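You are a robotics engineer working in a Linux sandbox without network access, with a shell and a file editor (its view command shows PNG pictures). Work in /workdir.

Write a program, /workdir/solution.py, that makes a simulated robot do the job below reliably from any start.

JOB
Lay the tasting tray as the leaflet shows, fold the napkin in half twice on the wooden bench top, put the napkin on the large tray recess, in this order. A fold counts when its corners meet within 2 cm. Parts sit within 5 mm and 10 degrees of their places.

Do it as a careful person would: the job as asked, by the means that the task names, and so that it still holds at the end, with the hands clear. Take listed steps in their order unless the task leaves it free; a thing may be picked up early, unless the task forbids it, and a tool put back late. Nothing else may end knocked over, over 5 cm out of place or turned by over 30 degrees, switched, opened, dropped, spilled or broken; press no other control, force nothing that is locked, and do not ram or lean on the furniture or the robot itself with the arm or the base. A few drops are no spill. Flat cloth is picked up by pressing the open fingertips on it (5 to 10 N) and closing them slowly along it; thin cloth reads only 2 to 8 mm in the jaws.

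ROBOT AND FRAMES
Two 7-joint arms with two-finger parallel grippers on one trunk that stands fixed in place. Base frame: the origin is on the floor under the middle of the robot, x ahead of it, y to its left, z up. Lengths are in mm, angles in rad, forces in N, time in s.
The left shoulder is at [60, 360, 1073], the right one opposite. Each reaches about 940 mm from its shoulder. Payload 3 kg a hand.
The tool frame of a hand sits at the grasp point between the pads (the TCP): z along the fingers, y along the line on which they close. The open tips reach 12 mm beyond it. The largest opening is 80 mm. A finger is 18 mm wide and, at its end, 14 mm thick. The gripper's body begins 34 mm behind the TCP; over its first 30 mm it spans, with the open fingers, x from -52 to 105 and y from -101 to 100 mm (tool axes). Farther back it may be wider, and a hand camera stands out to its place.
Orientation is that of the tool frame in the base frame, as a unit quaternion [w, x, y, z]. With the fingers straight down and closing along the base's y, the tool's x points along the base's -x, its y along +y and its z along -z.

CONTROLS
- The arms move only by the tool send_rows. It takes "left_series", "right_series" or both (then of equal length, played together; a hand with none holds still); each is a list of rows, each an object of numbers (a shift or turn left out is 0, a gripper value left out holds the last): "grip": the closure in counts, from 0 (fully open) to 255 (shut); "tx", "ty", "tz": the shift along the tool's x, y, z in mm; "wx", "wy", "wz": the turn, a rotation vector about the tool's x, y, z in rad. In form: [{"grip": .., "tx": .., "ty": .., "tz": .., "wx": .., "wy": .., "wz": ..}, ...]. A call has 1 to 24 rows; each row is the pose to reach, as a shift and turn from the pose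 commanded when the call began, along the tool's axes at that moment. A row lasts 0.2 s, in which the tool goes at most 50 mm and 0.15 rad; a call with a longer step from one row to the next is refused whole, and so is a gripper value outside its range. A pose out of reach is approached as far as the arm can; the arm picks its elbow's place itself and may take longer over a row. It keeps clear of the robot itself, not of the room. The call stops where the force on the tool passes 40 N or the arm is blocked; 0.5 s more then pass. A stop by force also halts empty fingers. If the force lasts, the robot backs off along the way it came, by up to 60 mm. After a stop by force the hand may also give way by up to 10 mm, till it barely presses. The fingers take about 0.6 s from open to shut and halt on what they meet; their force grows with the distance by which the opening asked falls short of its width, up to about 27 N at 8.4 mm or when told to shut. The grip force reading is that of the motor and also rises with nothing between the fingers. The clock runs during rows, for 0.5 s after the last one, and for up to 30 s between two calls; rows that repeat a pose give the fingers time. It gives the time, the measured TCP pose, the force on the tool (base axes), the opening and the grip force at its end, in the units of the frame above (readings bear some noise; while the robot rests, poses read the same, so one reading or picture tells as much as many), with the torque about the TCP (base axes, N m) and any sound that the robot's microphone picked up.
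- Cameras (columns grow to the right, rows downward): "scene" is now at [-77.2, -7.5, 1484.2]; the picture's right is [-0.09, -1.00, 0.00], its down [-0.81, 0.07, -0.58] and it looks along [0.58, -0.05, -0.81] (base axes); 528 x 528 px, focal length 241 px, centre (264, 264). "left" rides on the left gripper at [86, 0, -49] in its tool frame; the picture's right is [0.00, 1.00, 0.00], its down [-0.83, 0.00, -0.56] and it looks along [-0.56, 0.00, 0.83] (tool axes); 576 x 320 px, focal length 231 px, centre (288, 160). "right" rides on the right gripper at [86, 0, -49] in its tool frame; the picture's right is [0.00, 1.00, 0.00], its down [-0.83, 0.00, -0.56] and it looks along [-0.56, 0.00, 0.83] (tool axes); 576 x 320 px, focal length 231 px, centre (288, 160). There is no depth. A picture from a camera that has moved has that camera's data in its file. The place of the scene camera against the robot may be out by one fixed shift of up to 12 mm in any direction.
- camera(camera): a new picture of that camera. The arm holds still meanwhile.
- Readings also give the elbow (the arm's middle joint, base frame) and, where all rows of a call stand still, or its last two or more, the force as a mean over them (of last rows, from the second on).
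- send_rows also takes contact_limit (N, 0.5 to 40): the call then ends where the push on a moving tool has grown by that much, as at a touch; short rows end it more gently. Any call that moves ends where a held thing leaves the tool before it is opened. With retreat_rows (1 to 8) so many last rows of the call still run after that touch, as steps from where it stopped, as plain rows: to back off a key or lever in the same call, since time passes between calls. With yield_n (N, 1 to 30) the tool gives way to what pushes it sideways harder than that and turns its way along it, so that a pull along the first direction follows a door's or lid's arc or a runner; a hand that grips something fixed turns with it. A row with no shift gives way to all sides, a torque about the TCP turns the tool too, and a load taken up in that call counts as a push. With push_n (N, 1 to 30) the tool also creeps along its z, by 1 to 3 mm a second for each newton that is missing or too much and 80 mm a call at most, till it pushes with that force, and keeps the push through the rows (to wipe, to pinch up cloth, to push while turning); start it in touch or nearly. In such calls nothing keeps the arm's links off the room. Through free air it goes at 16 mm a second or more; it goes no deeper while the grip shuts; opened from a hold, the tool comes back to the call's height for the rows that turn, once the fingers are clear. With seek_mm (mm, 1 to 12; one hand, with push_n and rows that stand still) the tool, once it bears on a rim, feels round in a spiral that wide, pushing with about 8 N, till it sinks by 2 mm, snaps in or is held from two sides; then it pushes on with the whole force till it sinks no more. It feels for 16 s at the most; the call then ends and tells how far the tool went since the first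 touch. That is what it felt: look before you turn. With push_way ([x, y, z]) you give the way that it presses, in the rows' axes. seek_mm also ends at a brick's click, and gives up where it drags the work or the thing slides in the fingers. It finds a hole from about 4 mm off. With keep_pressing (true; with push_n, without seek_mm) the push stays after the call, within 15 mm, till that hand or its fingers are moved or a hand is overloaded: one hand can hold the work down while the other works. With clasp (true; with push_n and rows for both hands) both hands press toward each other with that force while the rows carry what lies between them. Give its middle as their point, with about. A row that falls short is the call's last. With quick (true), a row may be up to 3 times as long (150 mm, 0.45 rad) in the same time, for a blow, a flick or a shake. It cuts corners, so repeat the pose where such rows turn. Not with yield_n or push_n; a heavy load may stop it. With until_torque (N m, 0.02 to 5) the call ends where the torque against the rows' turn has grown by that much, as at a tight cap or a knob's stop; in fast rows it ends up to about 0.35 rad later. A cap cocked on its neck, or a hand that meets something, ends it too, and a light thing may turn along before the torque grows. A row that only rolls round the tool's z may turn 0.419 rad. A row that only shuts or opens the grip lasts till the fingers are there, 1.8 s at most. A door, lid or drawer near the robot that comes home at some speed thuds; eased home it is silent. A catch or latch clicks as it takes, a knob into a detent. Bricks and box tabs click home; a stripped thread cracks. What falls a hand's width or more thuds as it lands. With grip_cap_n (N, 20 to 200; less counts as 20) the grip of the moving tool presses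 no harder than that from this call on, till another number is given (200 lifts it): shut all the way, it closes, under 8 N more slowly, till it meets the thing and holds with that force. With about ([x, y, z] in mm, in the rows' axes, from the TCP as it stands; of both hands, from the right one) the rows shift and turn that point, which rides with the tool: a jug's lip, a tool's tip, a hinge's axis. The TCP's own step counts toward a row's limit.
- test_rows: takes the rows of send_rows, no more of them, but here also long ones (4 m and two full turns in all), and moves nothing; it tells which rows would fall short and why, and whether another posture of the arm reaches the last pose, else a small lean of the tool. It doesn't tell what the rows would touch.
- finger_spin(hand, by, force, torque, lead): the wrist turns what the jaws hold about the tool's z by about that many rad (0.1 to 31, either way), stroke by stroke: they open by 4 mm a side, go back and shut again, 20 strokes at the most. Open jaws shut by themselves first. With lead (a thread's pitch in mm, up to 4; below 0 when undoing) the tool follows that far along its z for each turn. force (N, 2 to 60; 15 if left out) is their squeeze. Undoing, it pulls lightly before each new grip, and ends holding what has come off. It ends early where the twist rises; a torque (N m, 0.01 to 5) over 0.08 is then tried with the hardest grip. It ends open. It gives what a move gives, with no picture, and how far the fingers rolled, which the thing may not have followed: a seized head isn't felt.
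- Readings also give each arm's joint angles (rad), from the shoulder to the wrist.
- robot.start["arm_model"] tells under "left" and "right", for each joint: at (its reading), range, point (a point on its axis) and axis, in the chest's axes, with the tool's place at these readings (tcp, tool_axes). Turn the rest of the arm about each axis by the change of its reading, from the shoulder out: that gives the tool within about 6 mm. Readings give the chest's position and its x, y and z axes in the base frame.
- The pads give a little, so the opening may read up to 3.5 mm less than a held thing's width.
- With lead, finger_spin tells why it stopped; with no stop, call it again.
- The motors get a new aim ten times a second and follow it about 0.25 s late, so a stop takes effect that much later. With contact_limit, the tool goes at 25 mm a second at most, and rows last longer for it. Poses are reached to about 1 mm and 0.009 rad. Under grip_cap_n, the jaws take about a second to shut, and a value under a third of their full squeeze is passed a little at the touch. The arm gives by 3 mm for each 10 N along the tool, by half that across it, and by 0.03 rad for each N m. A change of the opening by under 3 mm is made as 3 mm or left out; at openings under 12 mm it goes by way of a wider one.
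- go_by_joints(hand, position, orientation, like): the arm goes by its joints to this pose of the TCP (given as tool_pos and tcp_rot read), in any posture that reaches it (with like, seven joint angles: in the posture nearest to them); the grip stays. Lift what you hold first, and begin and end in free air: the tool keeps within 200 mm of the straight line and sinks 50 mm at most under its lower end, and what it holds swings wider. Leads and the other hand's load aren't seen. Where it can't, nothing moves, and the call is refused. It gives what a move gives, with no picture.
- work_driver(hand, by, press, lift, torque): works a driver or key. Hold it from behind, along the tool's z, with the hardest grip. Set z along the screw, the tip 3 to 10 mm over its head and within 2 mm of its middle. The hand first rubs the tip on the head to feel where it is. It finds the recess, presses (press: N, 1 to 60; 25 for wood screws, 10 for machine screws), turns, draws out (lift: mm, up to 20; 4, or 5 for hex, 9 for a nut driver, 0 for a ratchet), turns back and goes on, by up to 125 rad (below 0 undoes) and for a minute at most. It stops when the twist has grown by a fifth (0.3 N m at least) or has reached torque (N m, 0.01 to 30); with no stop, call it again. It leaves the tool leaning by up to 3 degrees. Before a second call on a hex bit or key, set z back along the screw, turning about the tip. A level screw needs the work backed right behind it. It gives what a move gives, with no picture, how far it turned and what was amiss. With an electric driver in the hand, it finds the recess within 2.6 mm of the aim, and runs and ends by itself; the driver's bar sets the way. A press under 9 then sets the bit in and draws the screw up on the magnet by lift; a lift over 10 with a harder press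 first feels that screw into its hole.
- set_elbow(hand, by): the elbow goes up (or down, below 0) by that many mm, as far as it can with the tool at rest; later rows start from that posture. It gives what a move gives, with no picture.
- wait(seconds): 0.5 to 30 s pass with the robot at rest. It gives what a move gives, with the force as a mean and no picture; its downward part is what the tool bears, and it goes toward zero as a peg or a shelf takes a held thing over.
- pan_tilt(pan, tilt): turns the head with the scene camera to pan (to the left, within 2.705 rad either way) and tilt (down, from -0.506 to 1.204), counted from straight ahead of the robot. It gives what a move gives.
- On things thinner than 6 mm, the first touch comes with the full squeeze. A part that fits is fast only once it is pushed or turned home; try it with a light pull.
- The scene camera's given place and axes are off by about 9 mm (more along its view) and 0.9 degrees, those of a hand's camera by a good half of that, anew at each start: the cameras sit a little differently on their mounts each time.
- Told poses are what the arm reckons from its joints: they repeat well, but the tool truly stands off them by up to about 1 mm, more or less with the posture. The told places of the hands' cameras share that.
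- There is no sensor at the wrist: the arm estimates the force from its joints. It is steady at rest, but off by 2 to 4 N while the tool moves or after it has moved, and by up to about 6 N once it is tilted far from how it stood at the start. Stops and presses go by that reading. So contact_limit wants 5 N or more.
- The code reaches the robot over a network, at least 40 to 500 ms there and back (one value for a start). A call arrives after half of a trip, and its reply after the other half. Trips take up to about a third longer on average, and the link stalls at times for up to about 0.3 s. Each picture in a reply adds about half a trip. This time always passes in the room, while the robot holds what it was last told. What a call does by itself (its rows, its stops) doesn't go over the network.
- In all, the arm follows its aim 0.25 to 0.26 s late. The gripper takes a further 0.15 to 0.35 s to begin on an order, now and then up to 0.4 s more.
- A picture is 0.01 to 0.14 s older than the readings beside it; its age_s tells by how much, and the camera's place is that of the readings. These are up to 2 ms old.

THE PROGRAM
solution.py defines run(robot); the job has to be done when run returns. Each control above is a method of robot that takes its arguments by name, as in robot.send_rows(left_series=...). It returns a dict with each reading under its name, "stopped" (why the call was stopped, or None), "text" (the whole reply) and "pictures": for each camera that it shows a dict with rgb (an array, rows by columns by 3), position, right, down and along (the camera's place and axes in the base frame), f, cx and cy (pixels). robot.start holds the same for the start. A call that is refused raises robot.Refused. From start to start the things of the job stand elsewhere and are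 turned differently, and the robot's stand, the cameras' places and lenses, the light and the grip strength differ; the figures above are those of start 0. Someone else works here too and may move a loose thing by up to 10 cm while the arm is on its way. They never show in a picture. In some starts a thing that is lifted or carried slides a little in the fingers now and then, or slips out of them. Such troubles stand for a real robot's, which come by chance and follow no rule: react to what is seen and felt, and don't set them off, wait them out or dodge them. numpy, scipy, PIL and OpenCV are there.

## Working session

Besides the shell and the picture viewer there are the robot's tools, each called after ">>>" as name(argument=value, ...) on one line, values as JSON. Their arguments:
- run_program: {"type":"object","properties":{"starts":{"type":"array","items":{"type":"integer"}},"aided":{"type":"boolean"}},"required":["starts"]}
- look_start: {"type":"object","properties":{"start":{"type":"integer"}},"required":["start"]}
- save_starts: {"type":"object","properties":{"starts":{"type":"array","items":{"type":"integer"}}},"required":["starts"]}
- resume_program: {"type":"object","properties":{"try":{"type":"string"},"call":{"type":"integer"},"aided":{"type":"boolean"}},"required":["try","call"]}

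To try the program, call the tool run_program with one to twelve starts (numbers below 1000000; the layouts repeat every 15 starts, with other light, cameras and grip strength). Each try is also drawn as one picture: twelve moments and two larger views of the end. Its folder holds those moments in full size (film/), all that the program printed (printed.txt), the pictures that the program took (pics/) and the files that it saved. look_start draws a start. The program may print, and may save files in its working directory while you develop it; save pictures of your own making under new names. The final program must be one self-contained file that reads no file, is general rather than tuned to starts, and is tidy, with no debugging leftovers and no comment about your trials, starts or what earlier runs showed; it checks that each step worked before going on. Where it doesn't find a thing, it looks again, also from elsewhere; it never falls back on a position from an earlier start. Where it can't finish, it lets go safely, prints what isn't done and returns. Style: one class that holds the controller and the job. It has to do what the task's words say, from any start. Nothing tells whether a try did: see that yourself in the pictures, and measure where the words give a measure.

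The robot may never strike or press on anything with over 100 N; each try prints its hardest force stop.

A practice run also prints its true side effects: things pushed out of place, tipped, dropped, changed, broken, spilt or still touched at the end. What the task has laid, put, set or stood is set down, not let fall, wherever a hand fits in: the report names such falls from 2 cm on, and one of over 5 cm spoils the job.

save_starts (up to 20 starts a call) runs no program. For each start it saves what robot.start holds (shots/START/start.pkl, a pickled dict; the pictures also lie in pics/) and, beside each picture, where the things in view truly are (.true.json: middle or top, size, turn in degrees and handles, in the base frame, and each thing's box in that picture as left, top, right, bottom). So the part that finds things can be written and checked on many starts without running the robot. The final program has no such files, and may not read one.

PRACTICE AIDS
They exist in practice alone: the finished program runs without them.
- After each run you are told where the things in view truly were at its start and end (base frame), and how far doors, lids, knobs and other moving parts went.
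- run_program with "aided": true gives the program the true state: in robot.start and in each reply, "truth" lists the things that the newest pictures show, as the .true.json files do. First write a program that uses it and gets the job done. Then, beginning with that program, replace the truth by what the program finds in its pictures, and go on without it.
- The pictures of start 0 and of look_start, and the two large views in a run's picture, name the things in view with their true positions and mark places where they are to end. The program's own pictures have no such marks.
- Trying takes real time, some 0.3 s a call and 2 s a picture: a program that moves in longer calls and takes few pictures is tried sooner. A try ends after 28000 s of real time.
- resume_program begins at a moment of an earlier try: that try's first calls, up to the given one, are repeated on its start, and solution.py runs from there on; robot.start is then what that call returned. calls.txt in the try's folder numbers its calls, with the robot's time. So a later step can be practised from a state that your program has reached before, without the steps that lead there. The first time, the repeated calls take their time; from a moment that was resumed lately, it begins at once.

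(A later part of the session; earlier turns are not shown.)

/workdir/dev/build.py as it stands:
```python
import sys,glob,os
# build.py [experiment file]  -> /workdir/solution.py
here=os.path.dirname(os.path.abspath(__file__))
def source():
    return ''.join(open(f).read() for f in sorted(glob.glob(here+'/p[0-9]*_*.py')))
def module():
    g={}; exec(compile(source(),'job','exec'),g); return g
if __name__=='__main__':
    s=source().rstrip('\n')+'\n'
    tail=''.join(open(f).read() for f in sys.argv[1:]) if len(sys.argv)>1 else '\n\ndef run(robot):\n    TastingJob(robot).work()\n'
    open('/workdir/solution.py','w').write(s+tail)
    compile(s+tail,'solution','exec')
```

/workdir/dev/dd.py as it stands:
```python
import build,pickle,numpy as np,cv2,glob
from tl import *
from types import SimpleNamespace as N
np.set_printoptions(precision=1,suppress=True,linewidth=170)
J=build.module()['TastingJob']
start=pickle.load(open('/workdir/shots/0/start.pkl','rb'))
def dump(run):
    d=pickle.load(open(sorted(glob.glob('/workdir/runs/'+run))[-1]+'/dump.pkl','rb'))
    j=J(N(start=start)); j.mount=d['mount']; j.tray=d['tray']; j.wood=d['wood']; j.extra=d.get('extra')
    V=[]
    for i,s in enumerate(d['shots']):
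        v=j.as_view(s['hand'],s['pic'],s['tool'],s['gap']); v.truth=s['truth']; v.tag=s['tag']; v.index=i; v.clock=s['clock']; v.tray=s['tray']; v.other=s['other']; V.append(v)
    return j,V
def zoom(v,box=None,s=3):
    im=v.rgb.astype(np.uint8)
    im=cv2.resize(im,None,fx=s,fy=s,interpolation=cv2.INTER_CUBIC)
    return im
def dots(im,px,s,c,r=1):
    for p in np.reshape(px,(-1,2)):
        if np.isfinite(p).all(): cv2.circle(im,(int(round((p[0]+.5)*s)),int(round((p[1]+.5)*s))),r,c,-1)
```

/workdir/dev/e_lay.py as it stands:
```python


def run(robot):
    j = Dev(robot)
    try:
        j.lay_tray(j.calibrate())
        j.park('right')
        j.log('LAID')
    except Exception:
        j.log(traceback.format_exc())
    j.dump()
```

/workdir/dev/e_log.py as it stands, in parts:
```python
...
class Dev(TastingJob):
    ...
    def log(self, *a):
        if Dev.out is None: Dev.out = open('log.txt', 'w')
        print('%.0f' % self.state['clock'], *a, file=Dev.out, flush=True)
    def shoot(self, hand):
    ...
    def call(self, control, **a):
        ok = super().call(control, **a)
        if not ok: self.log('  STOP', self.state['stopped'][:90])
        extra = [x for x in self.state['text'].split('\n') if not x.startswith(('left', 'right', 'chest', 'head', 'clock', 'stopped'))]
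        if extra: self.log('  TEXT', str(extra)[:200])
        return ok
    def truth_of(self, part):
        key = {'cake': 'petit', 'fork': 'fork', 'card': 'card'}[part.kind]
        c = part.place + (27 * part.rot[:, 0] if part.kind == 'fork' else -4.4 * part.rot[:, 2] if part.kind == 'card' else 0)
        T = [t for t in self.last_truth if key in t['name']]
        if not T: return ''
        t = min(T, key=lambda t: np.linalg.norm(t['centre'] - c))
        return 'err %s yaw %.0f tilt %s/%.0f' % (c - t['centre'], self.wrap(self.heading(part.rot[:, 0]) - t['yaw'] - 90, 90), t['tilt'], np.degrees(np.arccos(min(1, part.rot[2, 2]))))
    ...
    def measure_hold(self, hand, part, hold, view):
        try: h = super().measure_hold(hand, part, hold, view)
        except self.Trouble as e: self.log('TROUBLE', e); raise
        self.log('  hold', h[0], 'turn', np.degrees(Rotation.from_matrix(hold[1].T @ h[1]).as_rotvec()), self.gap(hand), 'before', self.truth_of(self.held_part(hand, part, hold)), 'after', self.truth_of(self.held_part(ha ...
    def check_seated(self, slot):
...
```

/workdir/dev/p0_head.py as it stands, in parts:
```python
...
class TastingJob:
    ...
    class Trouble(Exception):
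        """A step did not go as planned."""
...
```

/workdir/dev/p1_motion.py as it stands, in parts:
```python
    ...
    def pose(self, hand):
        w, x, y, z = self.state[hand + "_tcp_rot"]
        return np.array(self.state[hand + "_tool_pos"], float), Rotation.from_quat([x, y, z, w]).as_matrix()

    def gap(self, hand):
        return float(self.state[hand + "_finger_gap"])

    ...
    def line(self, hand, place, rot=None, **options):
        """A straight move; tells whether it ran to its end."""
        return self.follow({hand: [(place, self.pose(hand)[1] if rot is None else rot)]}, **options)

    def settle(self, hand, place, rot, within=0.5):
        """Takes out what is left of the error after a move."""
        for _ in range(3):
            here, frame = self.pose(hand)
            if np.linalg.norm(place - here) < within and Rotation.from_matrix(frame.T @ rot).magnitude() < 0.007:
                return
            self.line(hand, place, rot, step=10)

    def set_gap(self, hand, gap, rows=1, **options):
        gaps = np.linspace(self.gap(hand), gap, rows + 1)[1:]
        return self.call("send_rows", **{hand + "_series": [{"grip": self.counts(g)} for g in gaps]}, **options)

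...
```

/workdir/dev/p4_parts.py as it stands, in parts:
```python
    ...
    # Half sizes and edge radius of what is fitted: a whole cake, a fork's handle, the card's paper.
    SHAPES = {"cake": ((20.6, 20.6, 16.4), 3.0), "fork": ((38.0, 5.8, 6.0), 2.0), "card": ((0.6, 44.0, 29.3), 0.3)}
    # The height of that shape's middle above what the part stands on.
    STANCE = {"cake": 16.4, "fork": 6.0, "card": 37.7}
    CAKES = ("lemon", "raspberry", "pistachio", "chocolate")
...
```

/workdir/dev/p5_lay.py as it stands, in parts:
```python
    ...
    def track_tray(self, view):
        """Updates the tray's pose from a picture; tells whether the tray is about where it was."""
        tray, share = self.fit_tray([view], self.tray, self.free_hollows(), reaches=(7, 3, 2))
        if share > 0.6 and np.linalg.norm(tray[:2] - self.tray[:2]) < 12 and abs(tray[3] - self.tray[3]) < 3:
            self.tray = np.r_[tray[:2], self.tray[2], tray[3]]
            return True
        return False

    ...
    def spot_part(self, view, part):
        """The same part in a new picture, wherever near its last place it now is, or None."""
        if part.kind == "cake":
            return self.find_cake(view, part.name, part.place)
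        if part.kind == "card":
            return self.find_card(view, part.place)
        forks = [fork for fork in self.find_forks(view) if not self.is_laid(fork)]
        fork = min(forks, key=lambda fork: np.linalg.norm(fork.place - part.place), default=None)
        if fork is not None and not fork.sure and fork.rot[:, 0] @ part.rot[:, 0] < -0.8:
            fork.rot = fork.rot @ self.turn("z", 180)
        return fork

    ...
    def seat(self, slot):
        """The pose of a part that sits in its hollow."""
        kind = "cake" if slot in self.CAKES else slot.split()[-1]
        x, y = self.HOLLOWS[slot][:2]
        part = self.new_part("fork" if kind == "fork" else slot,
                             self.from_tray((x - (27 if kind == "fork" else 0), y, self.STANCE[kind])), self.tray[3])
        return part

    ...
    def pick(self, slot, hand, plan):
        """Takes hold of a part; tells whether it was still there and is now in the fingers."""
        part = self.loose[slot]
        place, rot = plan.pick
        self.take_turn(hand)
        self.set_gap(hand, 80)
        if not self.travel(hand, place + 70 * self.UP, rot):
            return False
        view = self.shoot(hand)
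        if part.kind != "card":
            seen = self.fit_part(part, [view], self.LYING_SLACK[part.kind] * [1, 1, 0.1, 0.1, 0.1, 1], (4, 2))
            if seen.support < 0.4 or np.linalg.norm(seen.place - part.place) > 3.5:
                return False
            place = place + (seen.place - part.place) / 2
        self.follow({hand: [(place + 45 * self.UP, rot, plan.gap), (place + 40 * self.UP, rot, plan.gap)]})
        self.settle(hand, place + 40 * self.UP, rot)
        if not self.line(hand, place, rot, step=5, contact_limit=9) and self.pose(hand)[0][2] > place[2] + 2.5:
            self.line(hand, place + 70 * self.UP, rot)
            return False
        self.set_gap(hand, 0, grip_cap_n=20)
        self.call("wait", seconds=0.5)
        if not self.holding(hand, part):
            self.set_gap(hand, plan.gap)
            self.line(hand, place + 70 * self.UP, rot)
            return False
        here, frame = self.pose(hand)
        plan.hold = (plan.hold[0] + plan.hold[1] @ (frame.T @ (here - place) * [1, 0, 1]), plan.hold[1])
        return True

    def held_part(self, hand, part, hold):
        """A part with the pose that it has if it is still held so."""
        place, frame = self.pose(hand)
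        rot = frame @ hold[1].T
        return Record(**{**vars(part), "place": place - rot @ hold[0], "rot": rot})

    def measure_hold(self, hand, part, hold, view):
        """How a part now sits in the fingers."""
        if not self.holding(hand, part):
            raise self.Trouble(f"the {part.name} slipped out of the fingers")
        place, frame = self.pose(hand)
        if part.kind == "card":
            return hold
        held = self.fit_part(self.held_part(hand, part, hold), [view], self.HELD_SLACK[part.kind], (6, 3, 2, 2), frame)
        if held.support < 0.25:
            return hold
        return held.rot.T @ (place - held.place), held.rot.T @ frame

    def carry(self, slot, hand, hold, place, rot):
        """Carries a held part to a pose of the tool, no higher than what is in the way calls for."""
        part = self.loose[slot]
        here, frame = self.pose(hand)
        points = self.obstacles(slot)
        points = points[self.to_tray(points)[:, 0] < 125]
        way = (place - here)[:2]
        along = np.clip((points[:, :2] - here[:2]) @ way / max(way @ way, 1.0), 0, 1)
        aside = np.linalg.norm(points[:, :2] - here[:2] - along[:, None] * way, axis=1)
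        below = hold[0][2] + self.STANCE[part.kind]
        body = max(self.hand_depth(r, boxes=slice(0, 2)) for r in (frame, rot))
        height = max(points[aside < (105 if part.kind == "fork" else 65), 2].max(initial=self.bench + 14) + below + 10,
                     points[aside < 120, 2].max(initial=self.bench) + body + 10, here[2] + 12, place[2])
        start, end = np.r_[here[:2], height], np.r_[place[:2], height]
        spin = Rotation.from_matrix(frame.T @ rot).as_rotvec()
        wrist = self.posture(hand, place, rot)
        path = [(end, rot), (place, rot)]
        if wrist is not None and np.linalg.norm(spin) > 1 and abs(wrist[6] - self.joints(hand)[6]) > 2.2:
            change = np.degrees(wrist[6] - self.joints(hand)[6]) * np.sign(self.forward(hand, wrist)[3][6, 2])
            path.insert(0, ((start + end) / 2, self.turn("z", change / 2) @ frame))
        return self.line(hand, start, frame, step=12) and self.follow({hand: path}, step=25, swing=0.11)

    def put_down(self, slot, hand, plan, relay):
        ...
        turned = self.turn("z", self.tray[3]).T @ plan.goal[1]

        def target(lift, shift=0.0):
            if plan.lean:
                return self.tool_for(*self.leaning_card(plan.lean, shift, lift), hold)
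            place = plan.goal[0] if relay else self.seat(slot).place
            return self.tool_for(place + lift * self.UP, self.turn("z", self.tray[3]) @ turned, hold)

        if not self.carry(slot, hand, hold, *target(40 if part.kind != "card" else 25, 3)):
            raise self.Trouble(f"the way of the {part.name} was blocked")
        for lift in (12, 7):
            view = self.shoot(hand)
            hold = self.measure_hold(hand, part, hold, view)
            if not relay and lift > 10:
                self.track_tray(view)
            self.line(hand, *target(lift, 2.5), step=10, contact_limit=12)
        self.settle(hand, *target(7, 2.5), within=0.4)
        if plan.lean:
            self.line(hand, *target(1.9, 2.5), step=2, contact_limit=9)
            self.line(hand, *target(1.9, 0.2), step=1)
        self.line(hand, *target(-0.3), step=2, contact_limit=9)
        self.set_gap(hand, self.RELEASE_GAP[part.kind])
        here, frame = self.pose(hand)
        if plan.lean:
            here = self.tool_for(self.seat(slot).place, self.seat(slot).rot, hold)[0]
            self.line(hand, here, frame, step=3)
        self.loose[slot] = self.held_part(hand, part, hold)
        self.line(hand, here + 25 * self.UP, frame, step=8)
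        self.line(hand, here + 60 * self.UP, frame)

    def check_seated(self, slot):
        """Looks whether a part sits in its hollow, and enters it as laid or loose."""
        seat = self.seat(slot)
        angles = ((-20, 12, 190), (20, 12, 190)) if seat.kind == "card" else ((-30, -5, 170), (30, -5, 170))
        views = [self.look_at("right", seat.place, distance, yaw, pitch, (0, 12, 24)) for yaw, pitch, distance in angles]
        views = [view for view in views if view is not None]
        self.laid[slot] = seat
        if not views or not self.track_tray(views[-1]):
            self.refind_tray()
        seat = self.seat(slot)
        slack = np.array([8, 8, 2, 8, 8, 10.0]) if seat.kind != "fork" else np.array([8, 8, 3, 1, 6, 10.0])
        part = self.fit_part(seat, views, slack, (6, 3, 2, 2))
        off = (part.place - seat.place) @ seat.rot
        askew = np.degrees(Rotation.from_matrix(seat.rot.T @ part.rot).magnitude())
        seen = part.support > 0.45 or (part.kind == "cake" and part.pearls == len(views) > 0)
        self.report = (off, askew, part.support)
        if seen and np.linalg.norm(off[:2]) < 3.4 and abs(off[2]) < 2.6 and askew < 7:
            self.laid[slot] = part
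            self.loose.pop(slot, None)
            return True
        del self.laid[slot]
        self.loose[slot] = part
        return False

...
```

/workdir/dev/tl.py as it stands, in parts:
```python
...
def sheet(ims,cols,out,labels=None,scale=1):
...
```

```bash
cd /workdir/dev; python3 - <<'EOF'
import re
s=open('p4_parts.py').read()
s=s.replace('"cake": ((20.6, 20.6, 16.4), 3.0)','"cake": ((21.0, 21.0, 17.0), 4.0)').replace('STANCE = {"cake": 16.4,','STANCE = {"cake": 17.0,')
open('p4_parts.py','w').write(s)
s=open('p5_lay.py').read()
a=s.index('        if not self.carry(slot, hand, hold, *target(40'); b=s.index('        self.set_gap(hand, self.RELEASE_GAP[part.kind])\n        here, frame')
s=s[:a]+'''        self.shoot(hand)
        if not self.carry(slot, hand, hold, *target(28, 2.5)):
            raise self.Trouble(f"the way of the {part.name} was blocked")
        view = self.shoot(hand)
        hold = self.measure_hold(hand, part, hold, view)
        if not relay:
            self.track_tray(view)
        self.settle(hand, *target(26, 2.5), within=0.4)
        free = self.line(hand, *target(1.9 if plan.lean else -0.5, 2.5), step=1.6, contact_limit=7)
        if plan.lean and free:
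            self.line(hand, *target(1.9, 0.2), step=1)
            self.line(hand, *target(-0.3), step=1, contact_limit=7)
        self.shoot(hand)
'''+s[b:]
a=s.index('        if part.kind == "card":\n            return hold'); b=s.index('    def carry(')
s=s[:a]+'        return hold\n\n'+s[b:]
s=s.replace('''        off = (part.place - seat.place) @ seat.rot
''','''        top = self.SHAPES[seat.kind][0][2] * (part.rot[:, 2] - self.UP) * (seat.kind == "cake")
        off = (part.place + top - seat.place) @ seat.rot
''').replace("np.linalg.norm(off[:2]) < 3.4 and abs(off[2]) < 2.6 and askew < 7","np.abs(off[:2]).max() < 3.3 and abs(off[2]) < 2.2 and askew < 7")
open('p5_lay.py','w').write(s)
s=open('e_log.py').read()
s=s.replace("        if extra: self.log('  TEXT', str(extra)[:200])","        extra = [x for x in extra if x.strip() and 'stops so far' not in x and 'picture' not in x]\n        if extra: self.log('  TEXT', str(extra)[:160])")
s=s.replace("self.log('  STOP', self.state['stopped'][:90])","self.log('  STOP', self.state['stopped'][:75].replace('the force on the tool','F'), 'z', [round(self.pose(h)[0][2],1) for h in self.HANDS])")
a=s.index("        self.log('  hold', h[0]"); b=s.index("    def check_seated")
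s=s[:a]+"        self.log('  hold', self.gap(hand), self.truth_of(self.held_part(hand, part, h))); return h\n"+s[b:]
open('e_log.py','w').write(s)
EOF
grep TEXT ../runs/006_start1/log.txt | cut -c1-220 | sort -k2 | awk '{$1="";print}' | cut -c1-100 | sort | uniq -c | sort -rn | head; python3 build.py e_log.py e_lay.py
```

```text
    137  TEXT ['stops so far: 1, the hardest at 42 N']
```

>>> run_program(starts=[0,1,2,4], aided=true)

```text
start 0: the program ran to its end; ended at 377 s after 265 calls; force stops 0; side effects: none; picture: runs/007_start0/film.png
truly, at the start (base frame, mm): tasting tray middle [801.0, -197.0, 747.0], turned -90.0 degrees; flavour card middle [612.0, 190.0, 773.0], turned -82.0 degrees; iced petit four middle [612.0, -121.0, 763.0], turned -117.0 degrees; iced petit four middle [702.0, 166.0, 758.0], turned -60.0 degrees; iced petit four middle [611.0, -215.0, 763.0], turned 45.0 degrees; iced petit four middle [672.0, 90.0, 761.0], turned -90.0 degrees; cake fork middle [572.0, -366.0, 746.0], turned 0.0 degrees; cake fork middle [639.0, -364.0, 746.0], turned 15.0 degrees; napkin middle [824.0, 244.0, 758.0], its own corners [[816.0, 341.0, 741.0], [766.0, 268.0, 741.0], [832.0, 112.0, 741.0], [938.0, 290.0, 741.0]], 35% lying open; wooden bench top top [874.0, 370.0, 740.0], turned -90.0 degrees; large tray recess top [802.0, -95.0, 749.0], turned -90.0 degrees; clothes peg middle [642.0, 395.0, 748.0], turned -10.0 degrees; sample plate middle [635.0, -83.0, 743.0], turned -90.0 degrees
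truly, at the end (base frame, mm): tasting tray middle [801.0, -197.0, 747.0], turned -90.0 degrees; flavour card middle [612.0, 190.0, 773.0], turned -82.0 degrees; iced petit four middle [814.0, -240.0, 766.0], turned 180.0 degrees; iced petit four middle [702.0, 166.0, 758.0], turned -60.0 degrees; iced petit four middle [743.0, -241.0, 766.0], turned 0.0 degrees; iced petit four middle [744.0, -306.0, 769.0], turned -1.0 degrees; cake fork middle [572.0, -366.0, 746.0], turned 0.0 degrees; cake fork middle [639.0, -364.0, 746.0], turned 15.0 degrees; napkin middle [824.0, 244.0, 758.0], its own corners [[816.0, 341.0, 741.0], [766.0, 268.0, 741.0], [832.0, 112.0, 741.0], [938.0, 290.0, 741.0]], 35% lying open; wooden bench top top [874.0, 370.0, 740.0], turned -90.0 degrees; large tray recess top [802.0, -95.0, 749.0], turned -90.0 degrees; sample plate middle [635.0, -83.0, 743.0], turned -90.0 degrees; clothes peg middle [642.0, 395.0, 748.0], turned -10.0 degrees

start 1: the program ran to its end; ended at 359 s after 210 calls; force stops 0; side effects: tas card is still touched; picture: runs/007_start1/film.png
truly, at the start (base frame, mm): tasting tray middle [841.0, -161.0, 747.0], turned -91.0 degrees; flavour card middle [689.0, 194.0, 773.0], turned -77.0 degrees; iced petit four middle [628.0, -146.0, 763.0], turned 91.0 degrees; iced petit four middle [603.0, 19.0, 761.0], turned -89.0 degrees; iced petit four middle [671.0, -231.0, 763.0], turned 85.0 degrees; iced petit four middle [628.0, -49.0, 763.0], turned 78.0 degrees; cake fork middle [594.0, -339.0, 746.0], turned 163.0 degrees; cake fork middle [692.0, -365.0, 746.0], turned 1.0 degrees; napkin middle [769.0, 231.0, 757.0], its own corners [[746.0, 321.0, 742.0], [732.0, 242.0,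 749.0], [831.0, 117.0, 741.0], [781.0, 278.0, 761.0]], 25% lying open; wooden bench top top [874.0, 370.0, 740.0], turned -90.0 degrees; large tray recess top [843.0, -59.0, 749.0], turned -91.0 degrees; clothes peg middle [642.0, 395.0, 748.0], turned -10.0 degrees; sample plate middle [654.0, -90.0, 743.0], turned -91.0 degrees
truly, at the end (base frame, mm): tasting tray middle [841.0, -161.0, 747.0], turned -91.0 degrees; flavour card middle [760.0, 58.0, 808.0], turned -53.0 degrees; iced petit four middle [853.0, -204.0, 766.0], turned 89.0 degrees; iced petit four middle [852.0, -270.0, 767.0], turned -91.0 degrees; iced petit four middle [782.0, -203.0, 766.0], turned -1.0 degrees; iced petit four middle [782.0, -269.0, 766.0], turned -1.0 degrees; cake fork middle [594.0, -339.0, 746.0], turned 163.0 degrees; cake fork middle [692.0, -365.0, 746.0], turned 1.0 degrees; napkin middle [769.0, 231.0, 757.0], its own corners [[746.0, 321.0, 742.0], [732.0, 242.0, 749.0], [831.0, 117.0, 741.0], [781.0, 278.0, 761.0]], 25% lying open; wooden bench top top [874.0, 370.0, 740.0], turned -90.0 degrees; large tray recess top [843.0, -59.0, 749.0], turned -91.0 degrees; sample plate middle [654.0, -90.0, 743.0], turned -91.0 degrees; leaflet middle [1085.0, -53.0, 873.0], turned -90.0 degrees; clothes peg middle [642.0, 395.0, 748.0], turned -10.0 degrees

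start 2: the program ran to its end; ended at 750 s after 417 calls; force stops 0; side effects: none; picture: runs/007_start2/film.png
truly, at the start (base frame, mm): tasting tray middle [805.0, -197.0, 747.0], turned -92.0 degrees; flavour card middle [628.0, 268.0, 773.0], turned -88.0 degrees; iced petit four middle [627.0, 34.0, 763.0], turned 53.0 degrees; iced petit four middle [581.0, -43.0, 762.0], turned 166.0 degrees; iced petit four middle [648.0, -64.0, 763.0], turned -3.0 degrees; iced petit four middle [713.0, 152.0, 757.0], turned 164.0 degrees; cake fork middle [584.0, -343.0, 746.0], turned -7.0 degrees; cake fork middle [638.0, -362.0, 746.0], turned 2.0 degrees; napkin middle [815.0, 249.0, 760.0], its own corners [[804.0, 341.0, 742.0], [786.0, 246.0, 741.0], [837.0, 108.0, 741.0], [889.0, 300.0, 741.0]], 25% lying open; wooden bench top top [874.0, 370.0, 740.0], turned -90.0 degrees; large tray recess top [809.0, -95.0, 749.0], turned -92.0 degrees; clothes peg middle [642.0, 395.0, 748.0], turned -10.0 degrees; sample plate middle [626.0, -105.0, 743.0], turned -92.0 degrees
truly, at the end (base frame, mm): tasting tray middle [805.0, -197.0, 747.0], turned -92.0 degrees; flavour card middle [880.0, -300.0, 782.0], turned -92.0 degrees; iced petit four middle [817.0, -241.0, 766.0], turned -2.0 degrees; iced petit four middle [745.0, -238.0, 766.0], turned -2.0 degrees; cake fork middle [791.0, -49.0, 755.0], turned -90.0 degrees; napkin middle [815.0, 249.0, 760.0], its own corners [[804.0, 341.0, 742.0], [786.0, 246.0, 741.0], [837.0, 108.0, 741.0], [889.0, 300.0, 741.0]], 25% lying open; wooden bench top top [874.0, 370.0, 740.0], turned -90.0 degrees; large tray recess top [809.0, -95.0, 749.0], turned -92.0 degrees; sample plate middle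 [626.0, -105.0, 743.0], turned -92.0 degrees; leaflet middle [1058.0, -88.0, 873.0], turned -83.0 degrees; clothes peg middle [642.0, 395.0, 748.0], turned -10.0 degrees

start 4: the program ran to its end; ended at 393 s after 227 calls; force stops 0; side effects: none; picture: runs/007_start4/film.png
truly, at the start (base frame, mm): tasting tray middle [800.0, -234.0, 747.0], turned -87.0 degrees; flavour card middle [593.0, 83.0, 773.0], turned -107.0 degrees; iced petit four middle [627.0, -184.0, 763.0], turned -86.0 degrees; iced petit four middle [728.0, 38.0, 758.0], turned -138.0 degrees; iced petit four middle [600.0, -265.0, 763.0], turned -76.0 degrees; iced petit four middle [575.0, -31.0, 761.0], turned -74.0 degrees; cake fork middle [597.0, -411.0, 746.0], turned 11.0 degrees; cake fork middle [645.0, -391.0, 746.0], turned 6.0 degrees; napkin middle [822.0, 156.0, 758.0], its own corners [[801.0, 248.0, 741.0], [767.0, 168.0, 741.0], [824.0, -15.0, 741.0], [858.0, 207.0, 743.0]], 31% lying open; wooden bench top top [874.0, 320.0, 740.0], turned -90.0 degrees; large tray recess top [794.0, -133.0, 749.0], turned -87.0 degrees; sample plate middle [627.0, -145.0, 743.0], turned -90.0 degrees; clothes peg middle [642.0, 345.0, 748.0], turned -10.0 degrees
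truly, at the end (base frame, mm): tasting tray middle [810.0, -264.0, 747.0], turned -88.0 degrees; flavour card middle [864.0, -297.0, 783.0], turned -87.0 degrees; iced petit four middle [830.0, -302.0, 771.0], turned 34.0 degrees; iced petit four middle [827.0, -371.0, 767.0], turned 2.0 degrees; iced petit four middle [753.0, -308.0, 766.0], turned -178.0 degrees; iced petit four middle [757.0, -373.0, 766.0], turned -177.0 degrees; cake fork middle [597.0, -411.0, 746.0], turned 11.0 degrees; cake fork middle [645.0, -391.0, 746.0], turned 6.0 degrees; napkin middle [822.0, 156.0, 758.0], its own corners [[801.0, 248.0, 741.0], [767.0, 168.0, 741.0], [824.0, -15.0, 741.0], [858.0, 207.0, 743.0]], 31% lying open; wooden bench top top [874.0, 320.0, 740.0], turned -90.0 degrees; large tray recess top [806.0, -162.0, 749.0], turned -88.0 degrees; sample plate middle [627.0, -145.0, 743.0], turned -90.0 degrees; clothes peg middle [642.0, 345.0, 748.0], turned -10.0 degrees
```

```bash
cd /workdir; for s in 0 1 2 4; do echo == $s; grep -v '^  File\|^    \|^$\|^Traceback' runs/007_start$s/log.txt | cut -c1-130 | head -62; done
```

```text
== 0
28 search card
46 inspect lemon [ 611.4 -121.   762.8] 0.94 err [-0.6  0.  -0.2] yaw -1 tilt 0/2
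59 pick lemon right True cost 0.0 [ 0.3  0.  10.8] pitch 0 lean 0 gap 39.4 17.1
63   hold 39.4 err [-1.6  0.1 -0.6] yaw -0 tilt 0/0
79 seated lemon True [1.7 0.6 0. ] 2.1 0.99 err [-0.2  0.5 -0.2] yaw -0 tilt 0/2
91 inspect pistachio [ 611.3 -214.6  762.2] 0.92 err [ 0.3  0.4 -0.8] yaw -0 tilt 0/2
104 pick pistachio right True cost 0.0 [-0.7  0.  11.4] pitch 0 lean 0 gap 39.1 15.9
108   hold 39.1 err [-0.   0.2 -1.2] yaw 1 tilt 0/0
124 seated pistachio True [ 0.6 -0.5 -0.1] 1.5 0.89 err [-0.2  0.5 -0.3] yaw -0 tilt 0/2
138 inspect chocolate [671.6  90.3 759.9] 0.99 err [-0.4  0.3 -1.1] yaw -0 tilt 10/9
154   STOP stopped in row 7 (right hand): F changed by as much as  z [np.float64(1030.2), np.float64(790.1)]
155 pick chocolate right False cost 0.0 [ 0.  0. 11.] pitch 0 lean 0 gap 49.0 0.1
168 inspect chocolate [671.5  90.4 759.6] 0.98 err [-0.5  0.4 -0.4] yaw -0 tilt 9/9
184   STOP stopped in row 7 (right hand): F changed by as much as  z [np.float64(1030.0), np.float64(787.3)]
185 pick chocolate right False cost 0.1 [ 0.  0. 11.] pitch 0 lean 0 gap 49.0 0.0
199 inspect chocolate [672.   90.5 759.7] 0.97 err [-0.   0.5 -0.3] yaw -0 tilt 9/9
219 pick chocolate right True cost 0.1 [ 0.   0.  11.7] pitch 0 lean 0 gap 40.1 14.6
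225   hold 40.1 err [-0.6  0.1 -0.2] yaw -0 tilt 1/0
240 seated chocolate False [-4.7  3.4  9.8] 12.5 0.49 err [-4.9 -0.2 10. ] yaw -3 tilt 0/12
247 inspect chocolate [ 743.3 -305.1  765.8] 0.80 err [-0.7 -0.1 -0.2] yaw -1 tilt 0/1
260 pick chocolate right True cost 0.0 [-0.  -0.4 11.2] pitch 0 lean 0 gap 39.1 14.5
266   hold 39.1 err [-0.8  0.2  0.7] yaw -0 tilt 0/0
272   STOP stopped in row 17 (right hand): F changed by as much as z [np.float64(1029.9), np.float64(776.9)]
281 seated chocolate False [-0.8 -0.8  9.6] 6.4 0.61 err [-3.3 -0.7  9.4] yaw -1 tilt 0/6
288 inspect chocolate [ 742.7 -305.5  765.7] 0.72 err [-0.3  0.5 -0.3] yaw -0 tilt 0/1
302 pick chocolate right True cost 0.0 [-0.  -0.5 12.1] pitch 0 lean 0 gap 39.8 14.9
307   hold 39.8 err [-0.4  0.3 -0. ] yaw -0 tilt 1/0
322 seated chocolate False [-1.7 -2.1  8.4] 1.4 0.58 err [-2.8 -0.5  8.1] yaw -0 tilt 0/1
329 inspect chocolate [ 741.  -308.4  771.4] 0.54 err [-2.  -1.4  5.4] yaw 0 tilt 0/3
344 pick chocolate right True cost 0.0 [-0.  -0.  10.1] pitch 0 lean 0 gap 38.8 15.0
350   hold 38.8 err [-3.8  0.1  4.7] yaw 0 tilt 1/0
356   STOP stopped in row 14 (right hand): F changed by as much as z [np.float64(1029.9), np.float64(786.4)]
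364 seated chocolate False [-0.6 -0.4  3.7] 6.3 0.65 err [-0.3  0.5  0.6] yaw 1 tilt 7/6
372 inspect chocolate [ 743.2 -306.2  774.5] 0.49 err [-0.8 -0.2  5.5] yaw 1 tilt 7/4
377 pick chocolate right False cost 0.0 [ 0.  0. 11.] pitch 0 lean 0 gap 79.9 0.0
377 Traceback (most recent call last):
<run_path>.TastingJob.Trouble: the chocolate does not sit in its place
== 1
35 search card
56 inspect pistachio [ 671.1 -231.   762.9] 0.90 err [ 0.1 -0.  -0.1] yaw -0 tilt 0/1
70 pick pistachio right True cost 0.0 [-0.2  0.  11.8] pitch 0 lean 0 gap 38.9 17.3
76   hold 38.9 err [ 0.1 -0.9 -0.2] yaw -0 tilt 0/0
95 seated pistachio True [ 0.2  0.  -0.1] 2.1 0.87 err [ 0.5 -0.2 -0.2] yaw 0 tilt 0/2
110 inspect chocolate [628.  -48.8 763. ] 0.99 err [-0.   0.2 -0. ] yaw 0 tilt 0/0
124 pick chocolate right True cost 0.0 [ 0.2  0.  11. ] pitch 0 lean 0 gap 40.0 17.3
130   hold 40.0 err [0.7 0.3 0.6] yaw -0 tilt 1/0
149 seated chocolate False [ 0.5  0.3 12. ] 10.4 0.49 err [-2.9 -0.6 12.1] yaw -2 tilt 0/10
159 inspect chocolate [ 781.7 -268.9  766.3] 0.68 err [-0.3  0.1  0.3] yaw -0 tilt 0/1
176 pick chocolate right True cost 0.0 [-0.  -0.3 11.2] pitch 0 lean 0 gap 39.4 17.9
182   hold 39.4 err [ 0.4 -0.5 -0.2] yaw -0 tilt 0/0
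202 seated chocolate True [ 0.3  0.  -0. ] 2.0 0.66 err [-0.7 -0.1 -0.1] yaw -0 tilt 0/2
216 inspect raspberry [602.7  18.9 760.4] 0.91 err [-0.3 -0.1 -0.6] yaw 0 tilt 9/9
232 pick raspberry right True cost 0.0 [-0.4  0.  10.4] pitch 0 lean 0 gap 38.9 17.6
239   hold 38.9 err [-0.6 -0.4  0.4] yaw -0 tilt 1/0
259 seated raspberry True [-0.1 -0.3  1.6] 1.1 0.82 err [-0.9 -0.3  0.5] yaw 0 tilt 0/1
272 inspect lemon [ 628.3 -145.7  762.9] 0.98 err [ 0.3  0.3 -0.1] yaw 0 tilt 0/2
289 pick lemon right True cost 1.0 [-0.2  0.  11.2] pitch -8 lean 0 gap 38.9 17.5
295   hold 38.9 err [ 0.6 -0.9  0.2] yaw -0 tilt 0/0
314 seated lemon True [ 0.2  0.  -0.1] 1.4 0.85 err [-0.3  0.  -0.2] yaw 1 tilt 0/1
326 inspect card [687.4 194.5 779.5] 1.00 err [-1.5  0.5  2.1] yaw 0 tilt 0/2
346 pick card left True cost 1.8 [ 0.   0.8 21.7] pitch 8 lean 0 gap 1.6 22.7
351   hold 1.6 err [-0.8 -0.3  1.3] yaw -0 tilt 0/0
358 Traceback (most recent call last):
Refused: row 1 steps farther than a row can; nothing moved
== 2
36 search card
55 inspect lemon [626.5  33.5 762.1] 0.97 err [-0.5 -0.5 -0.9] yaw 0 tilt 0/1
80 pick lemon right True cost 0.0 [ 0.3  0.  11.9] pitch 0 lean 0 gap 39.6 16.3
86   hold 39.6 err [-0.3 -0.8 -0.9] yaw 1 tilt 1/0
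107 seated lemon True [ 0.8 -0.3  0.7] 1.2 0.97 err [-1.1 -0.2  0.2] yaw 0 tilt 0/1
123 inspect pistachio [647.8 -64.2 762. ] 0.92 err [-0.2 -0.2 -1. ] yaw -0 tilt 0/2
142 pick pistachio right True cost 0.0 [ 0.3  0.  10.9] pitch 0 lean 0 gap 39.0 15.3
148   hold 39.0 err [-0.1 -0.5 -0.6] yaw -0 tilt 0/0
166 seated pistachio True [-0.4  0.1  0.4] 1.8 0.90 err [-0.4 -0.1 -0.2] yaw 0 tilt 0/2
180 inspect raspberry [580.  -43.4 761.4] 0.80 err [-1.  -0.4 -0.6] yaw 1 tilt 10/10
199 pick raspberry right True cost 0.0 [-0.1  0.  12. ] pitch 0 lean 0 gap 39.3 15.1
206   hold 39.3 err [-0.9 -0.4 -0.4] yaw 0 tilt 2/0
224 seated raspberry True [1.1 0.3 1.4] 3.9 0.89 err [-0.8 -0.5 -0.1] yaw 1 tilt 0/4
241 inspect chocolate [711.8 151.5 756. ] 0.98 err [-1.2 -0.5 -1. ] yaw 1 tilt 0/2
267 pick chocolate right True cost 2.0 [-0.  -0.3 11.3] pitch -16 lean 0 gap 40.0 15.4
275   hold 40.0 err [-1.7 -0.7 -0.5] yaw -0 tilt 0/0
294 seated chocolate True [ 0.2 -0.5  0.7] 0.4 0.80 err [-0.7 -0.3  0.1] yaw 0 tilt 0/0
306 inspect card [628.  267.4 777.3] 0.88 err [ 0.1 -0.6 -0.1] yaw 0 tilt 0/2
329 pick card right True cost 6.5 [-0.  -0.1 22.4] pitch -24 lean 14 gap 1.8 16.7
339   hold 1.8 err [-0.   0.2  0.4] yaw 0 tilt 14/14
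367 seated card True [ 0.2 -1.1  1.3] 2.4 0.94 err [-0.7 -0.6  1.1] yaw 0 tilt 0/2
378 inspect inner fork [ 580.3 -369.5  744.8] 1.00 err [-0.3  0.3 -1.4] yaw -0 tilt 0/1
397 pick inner fork right True cost 0.0 [24.9  0.   9.6] pitch 0 lean 0 gap 11.4 17.5
404   hold 11.4 err [ 1.2 -0.1 -0.4] yaw 0 tilt 1/0
426 seated inner fork True [-1.6 -1.2  0.8] 0.2 0.76 err [-0.3  0.   0.3] yaw -0 tilt 0/0
436 inspect outer fork [ 638.4 -389.2  745.3] 0.89 err [-0.7 -0.2 -0.6] yaw 0 tilt 0/1
455 pick outer fork right True cost 0.0 [24.7  0.   8.7] pitch 0 lean 0 gap 11.4 17.2
462   hold 11.4 err [ 1.2  0.5 -1. ] yaw 0 tilt 0/0
486 inspect outer fork [763.9 -49.8 753.7] 0.79 err [-0.1 -0.8 -1.2] yaw 0 tilt 0/0
504 pick outer fork right True cost 0.0 [24.6  0.   9.5] pitch 0 lean 0 gap 11.4 18.3
507   hold 11.4 err [-0.  0. -1.] yaw 0 tilt 0/0
531 inspect outer fork [764.6 -49.2 751.4] 0.54 err [ 0.5  0.7 -3.3] yaw -0 tilt 0/1
550 pick outer fork right True cost 0.0 [25.4  0.   9.9] pitch 0 lean 0 gap 11.4 17.2
554   hold 11.4 err [ 1.7 -0.4 -3.7] yaw -0 tilt 0/0
578 inspect outer fork [763.5 -48.8 751.4] 0.57 err [ 0.5  0.1 -3.1] yaw -0 tilt 0/1
595 pick outer fork right True cost 0.0 [25.1  0.   9.6] pitch 0 lean 0 gap 11.4 17.6
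598   hold 11.4 err [ 1.  -0.3 -2.7] yaw 0 tilt 2/0
622 inspect outer fork [763.9 -49.8 753.6] 0.76 err [-0.1 -0.8 -1.3] yaw -0 tilt 0/0
642 pick outer fork right True cost 0.0 [25.4  0.  10.3] pitch 0 lean 0 gap 11.4 16.4
646   hold 11.4 err [ 0.3 -0.1 -1.1] yaw -0 tilt 0/0
669 inspect outer fork [764.8 -50.5 753.7] 1.00 err [ 0.8 -0.4 -1.4] yaw 0 tilt 0/0
688 pick outer fork right True cost 0.0 [24.8  0.   8.8] pitch 0 lean 0 gap 11.4 16.8
692   hold 11.4 err [ 0.1 -0.2 -1.1] yaw 0 tilt 0/0
716 inspect outer fork [764.6 -49.2 751.2] 0.57 err [ 0.6  0.6 -3.6] yaw -0 tilt 0/1
732 pick outer fork right True cost 0.0 [24.5  0.  10. ] pitch 0 lean 0 gap 11.4 17.8
736   hold 11.4 err [ 1.1 -0.3 -3.8] yaw 0 tilt 0/0
750 Traceback (most recent call last):
<run_path>.TastingJob.Trouble: the outer fork does not sit in its place
== 4
34 search card
55 inspect lemon [ 626.9 -183.3  762.7] 1.00 err [-0.1  0.7 -0.3] yaw -1 tilt 0/1
75 pick lemon right True cost 0.1 [ 0.3 -0.  11. ] pitch 0 lean 0 gap 38.9 17.2
85   hold 38.9 err [ 0.2  0.1 -1. ] yaw 0 tilt 0/0
104 seated lemon True [-0.1 -0.3  0.1] 2.2 0.94 err [-0.1 -0.  -0.1] yaw 1 tilt 0/2
122 inspect raspberry [726.6  39.1 757.2] 0.91 err [-1.4  1.1 -0.8] yaw -1 tilt 0/2
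147 pick raspberry right True cost 0.1 [-0.4  0.  10.6] pitch 0 lean 0 gap 39.6 16.5
158   hold 39.6 err [ 0.5  0.5 -0.2] yaw 0 tilt 0/0
177 seated raspberry True [ 0.3 -0.6  1.6] 2.7 0.88 err [-0.8 -0.4  0.3] yaw 1 tilt 0/2
190 inspect pistachio [ 600.  -265.   762.8] 0.74 err [ 0.  -0.  -0.2] yaw -1 tilt 0/2
205 pick pistachio right True cost 0.1 [-0.  -0.2 10.9] pitch 0 lean 0 gap 38.9 17.0
211   hold 38.9 err [ 1.   0.3 -0.7] yaw -1 tilt 0/0
230 seated pistachio True [-1.4 -0.1  0.1] 1.2 0.86 err [-0.1  0.3 -0.1] yaw 0 tilt 0/1
243 inspect chocolate [574.8 -31.1 760.4] 0.98 err [-0.2 -0.1 -0.6] yaw 1 tilt 8/9
258 pick chocolate right True cost 0.1 [ 0.   0.3 11. ] pitch 0 lean 0 gap 39.4 16.8
265   hold 39.4 err [ 0.6 -0.8 -0.4] yaw -1 tilt 0/0
284 seated chocolate True [-0.6  0.7  0.3] 1.0 0.72 err [-0.6  0.2  0. ] yaw -0 tilt 0/1
294 inspect card [592.3  84.4 779. ] 0.93 err [-0.6  1.4  1.6] yaw -0 tilt 0/2
313 pick card right True cost 3.5 [-0.  -0.1 22.5] pitch 0 lean 14 gap 1.5 26.2
321   hold 1.0 err [ -1.6 -16.5  13.8] yaw -7 tilt 32/15
326   STOP stopped in row 5 (right hand): F changed by as much as  z [np.float64(1030.0), np.float64(837.9)]
344 seated card False [-6.5  3.1  0.4] 3.7 0.21 err [ 20.4 -25.8  -0.5] yaw -1 tilt 40/4
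351 search card
374 search card
387 search card
393 Traceback (most recent call last):
<run_path>.TastingJob.Trouble: the card could not be measured
```

View /workdir/runs/007_start4/film.png

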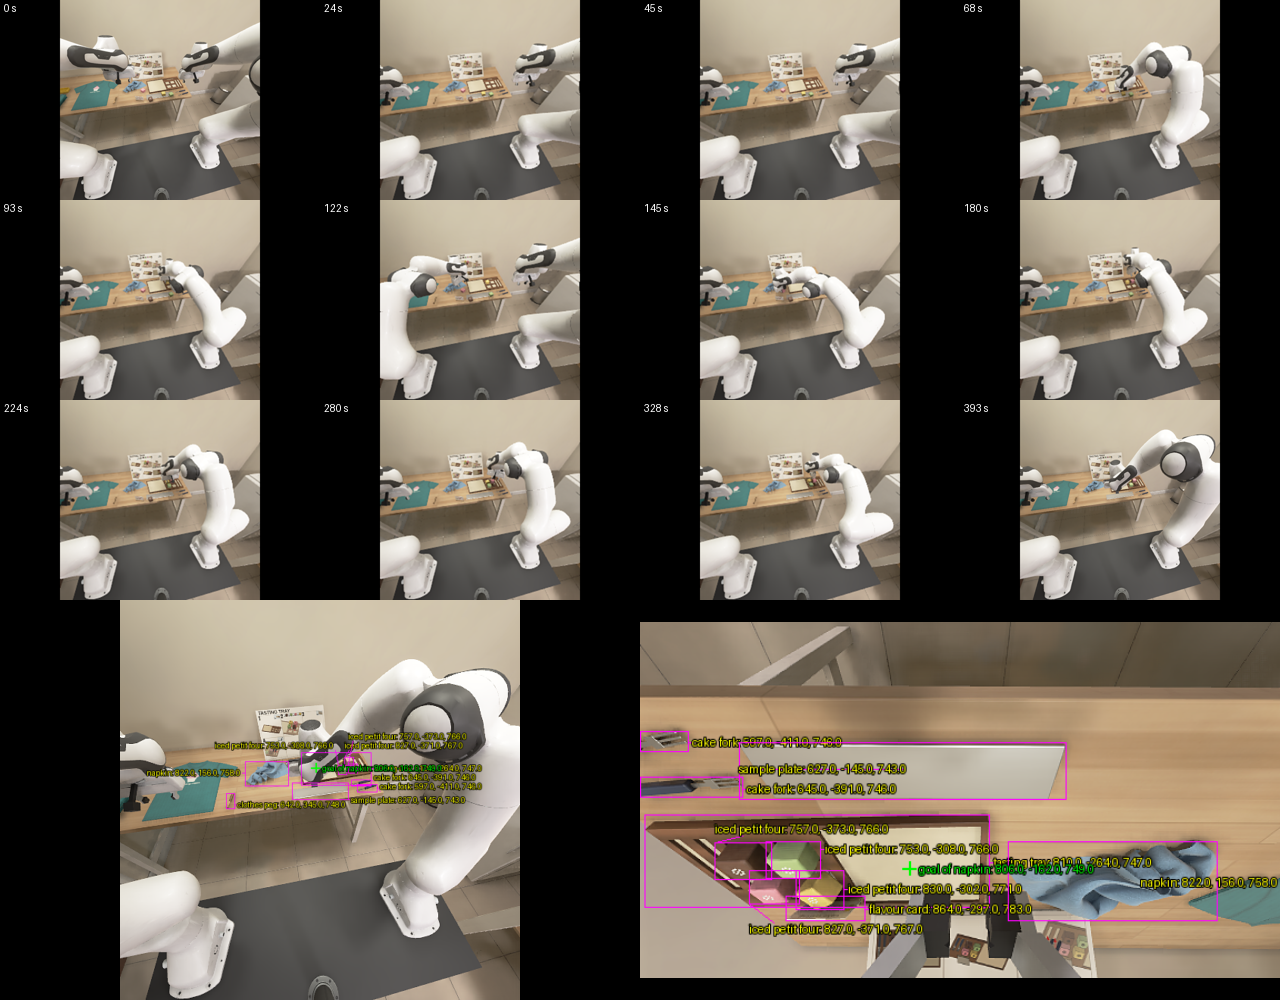

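```bash
cd /workdir/dev; cat > seq.py <<'EOF'
import sys
from dd import *
# seq.py run from to cols scale [step]
j,V=dump(sys.argv[1]); a,b=float(sys.argv[2]),float(sys.argv[3])
S=[v for v in V if a<=v.clock<=b][::int(sys.argv[6]) if len(sys.argv)>6 else 1]
ims=[]
for v in S:
    im=v.rgb.astype(np.uint8)
    if v.axes[2,1]+v.axes[0,1]*0.5>0: im=im[::-1,::-1]
    ims.append(im.copy())
sheet(ims,int(sys.argv[4]),'/tmp/a.png',['%d t%.0f %s %s'%(v.index,v.clock,v.hand[0],v.tag[:22]) for v in S],float(sys.argv[5]))
EOF
python3 seq.py 007_start4 284 345 3 0.8; python3 - <<'EOF'
import sys; sys.path.insert(0,'/workdir/dev')
from dd import *
for r in ('007_start4','007_start2'):
    j,V=dump(r); last={}
    for v in V:
        for t in v.truth:
            if t['name'] in('leaflet','tasting tray'):
                k=(tuple(t['centre']),t['yaw'])
                if last.get(t['name'])!=k: print(r,v.index,v.clock,v.tag[:30],t['name'],k); last[t['name']]=k
EOF
```

```text
007_start4 0 5.4 calibrate/<module>/_run_code tasting tray ((800.0, -234.0, 747.0), -87.0)
007_start4 0 5.4 calibrate/<module>/_run_code leaflet ((1058.0, -50.0, 873.0), -89.0)
007_start4 45 320.6 put_down/lay/lay_tray tasting tray ((810.0, -263.0, 747.0), -88.0)
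007_start4 46 326.2 put_down/lay/lay_tray tasting tray ((810.0, -264.0, 747.0), -88.0)
007_start2 0 4.9 calibrate/<module>/_run_code tasting tray ((805.0, -197.0, 747.0), -92.0)
007_start2 0 4.9 calibrate/<module>/_run_code leaflet ((1058.0, -88.0, 873.0), -83.0)
```

View /tmp/a.png

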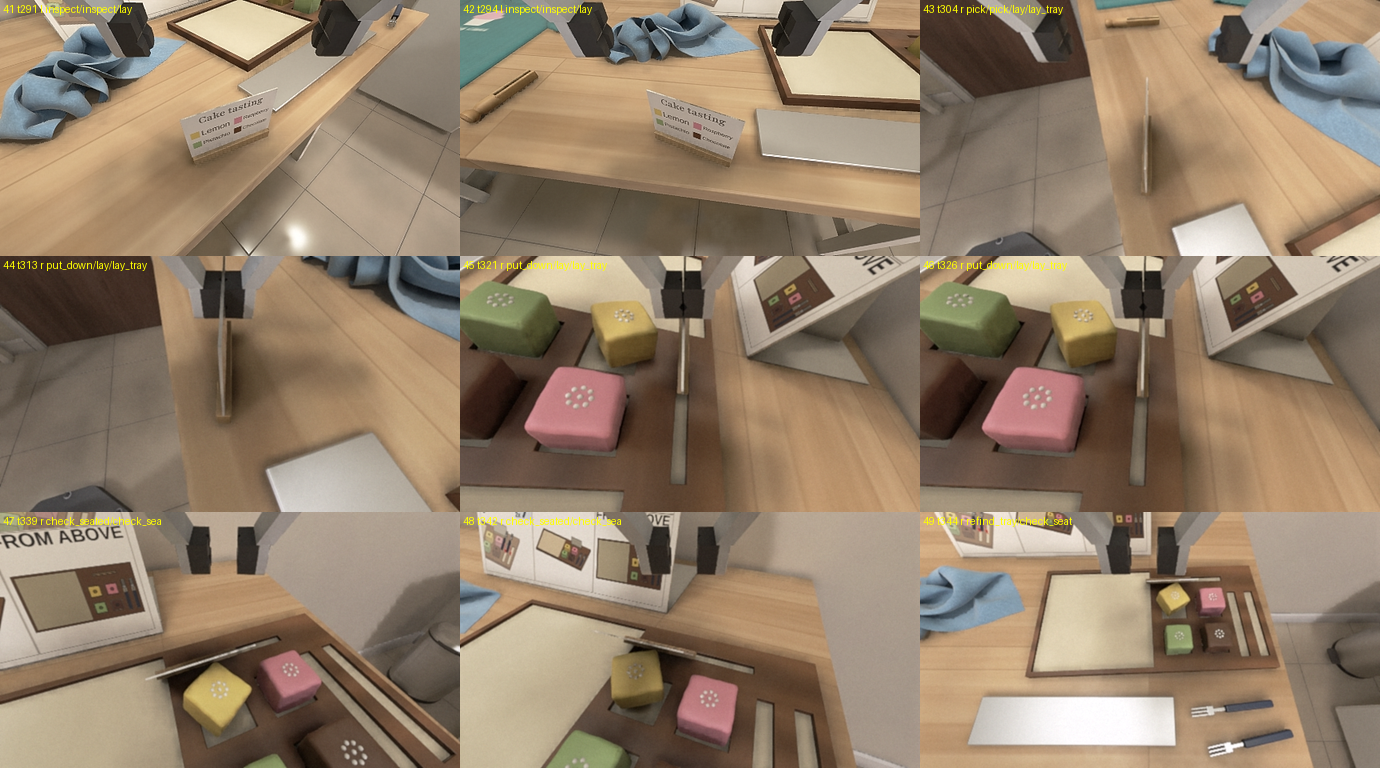

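```bash
cd /workdir; awk '$0 ~ /31[0-9]\.|32[0-7]\./' runs/007_start4/calls.txt | cut -c1-400 | head -14; python3 - <<'EOF'
import sys; sys.path.insert(0,'/workdir/dev')
from dd import *
j,V=dump('007_start4')
for v in V[43:47]:
    print(v.index,v.tool[0],v.tool[1].round(2).tolist(),[(t['centre'],t['yaw'],t['tilt'],t['size']) for t in v.truth if 'card' in t['name']])
EOF
cd dev; python3 seq.py 007_start0 130 225 3 0.8
```

```text
176 311.5 s send_rows
177 312.9 s wait
178 313.3 s camera
179 315.3 s send_rows
180 320.6 s send_rows
181 321.0 s camera
182 322.2 s send_rows
183 323.3 s send_rows
184 324.4 s send_rows
185 326.2 s send_rows
186 326.6 s camera
43 [592.5  84.5 870.4] [[-0.3, -0.96, 0.0], [-0.96, 0.3, 0.0], [-0.0, 0.0, -1.0]] [([593.0, 83.0, 773.0], -107.0, 0, [88.0, 9.0, 67.0])]
44 [592.2  84.3 801.5] [[-0.3, -0.96, -0.0], [-0.96, 0.3, 0.0], [-0.0, 0.0, -1.0]] [([592.0, 83.0, 774.0], -107.0, 0, [88.0, 9.0, 67.0])]
45 [ 871.6 -331.   838.8] [[0.05, -0.97, 0.25], [-1.0, -0.05, 0.01], [-0.0, -0.25, -0.97]] [([880.0, -314.0, 799.0], -80.0, 32, [88.0, 9.0, 67.0])]
46 [ 872.9 -329.7  837.9] [[0.06, -0.97, 0.24], [-1.0, -0.06, 0.01], [0.0, -0.24, -0.97]] [([881.0, -315.0, 798.0], -80.0, 29, [88.0, 9.0, 67.0])]
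```

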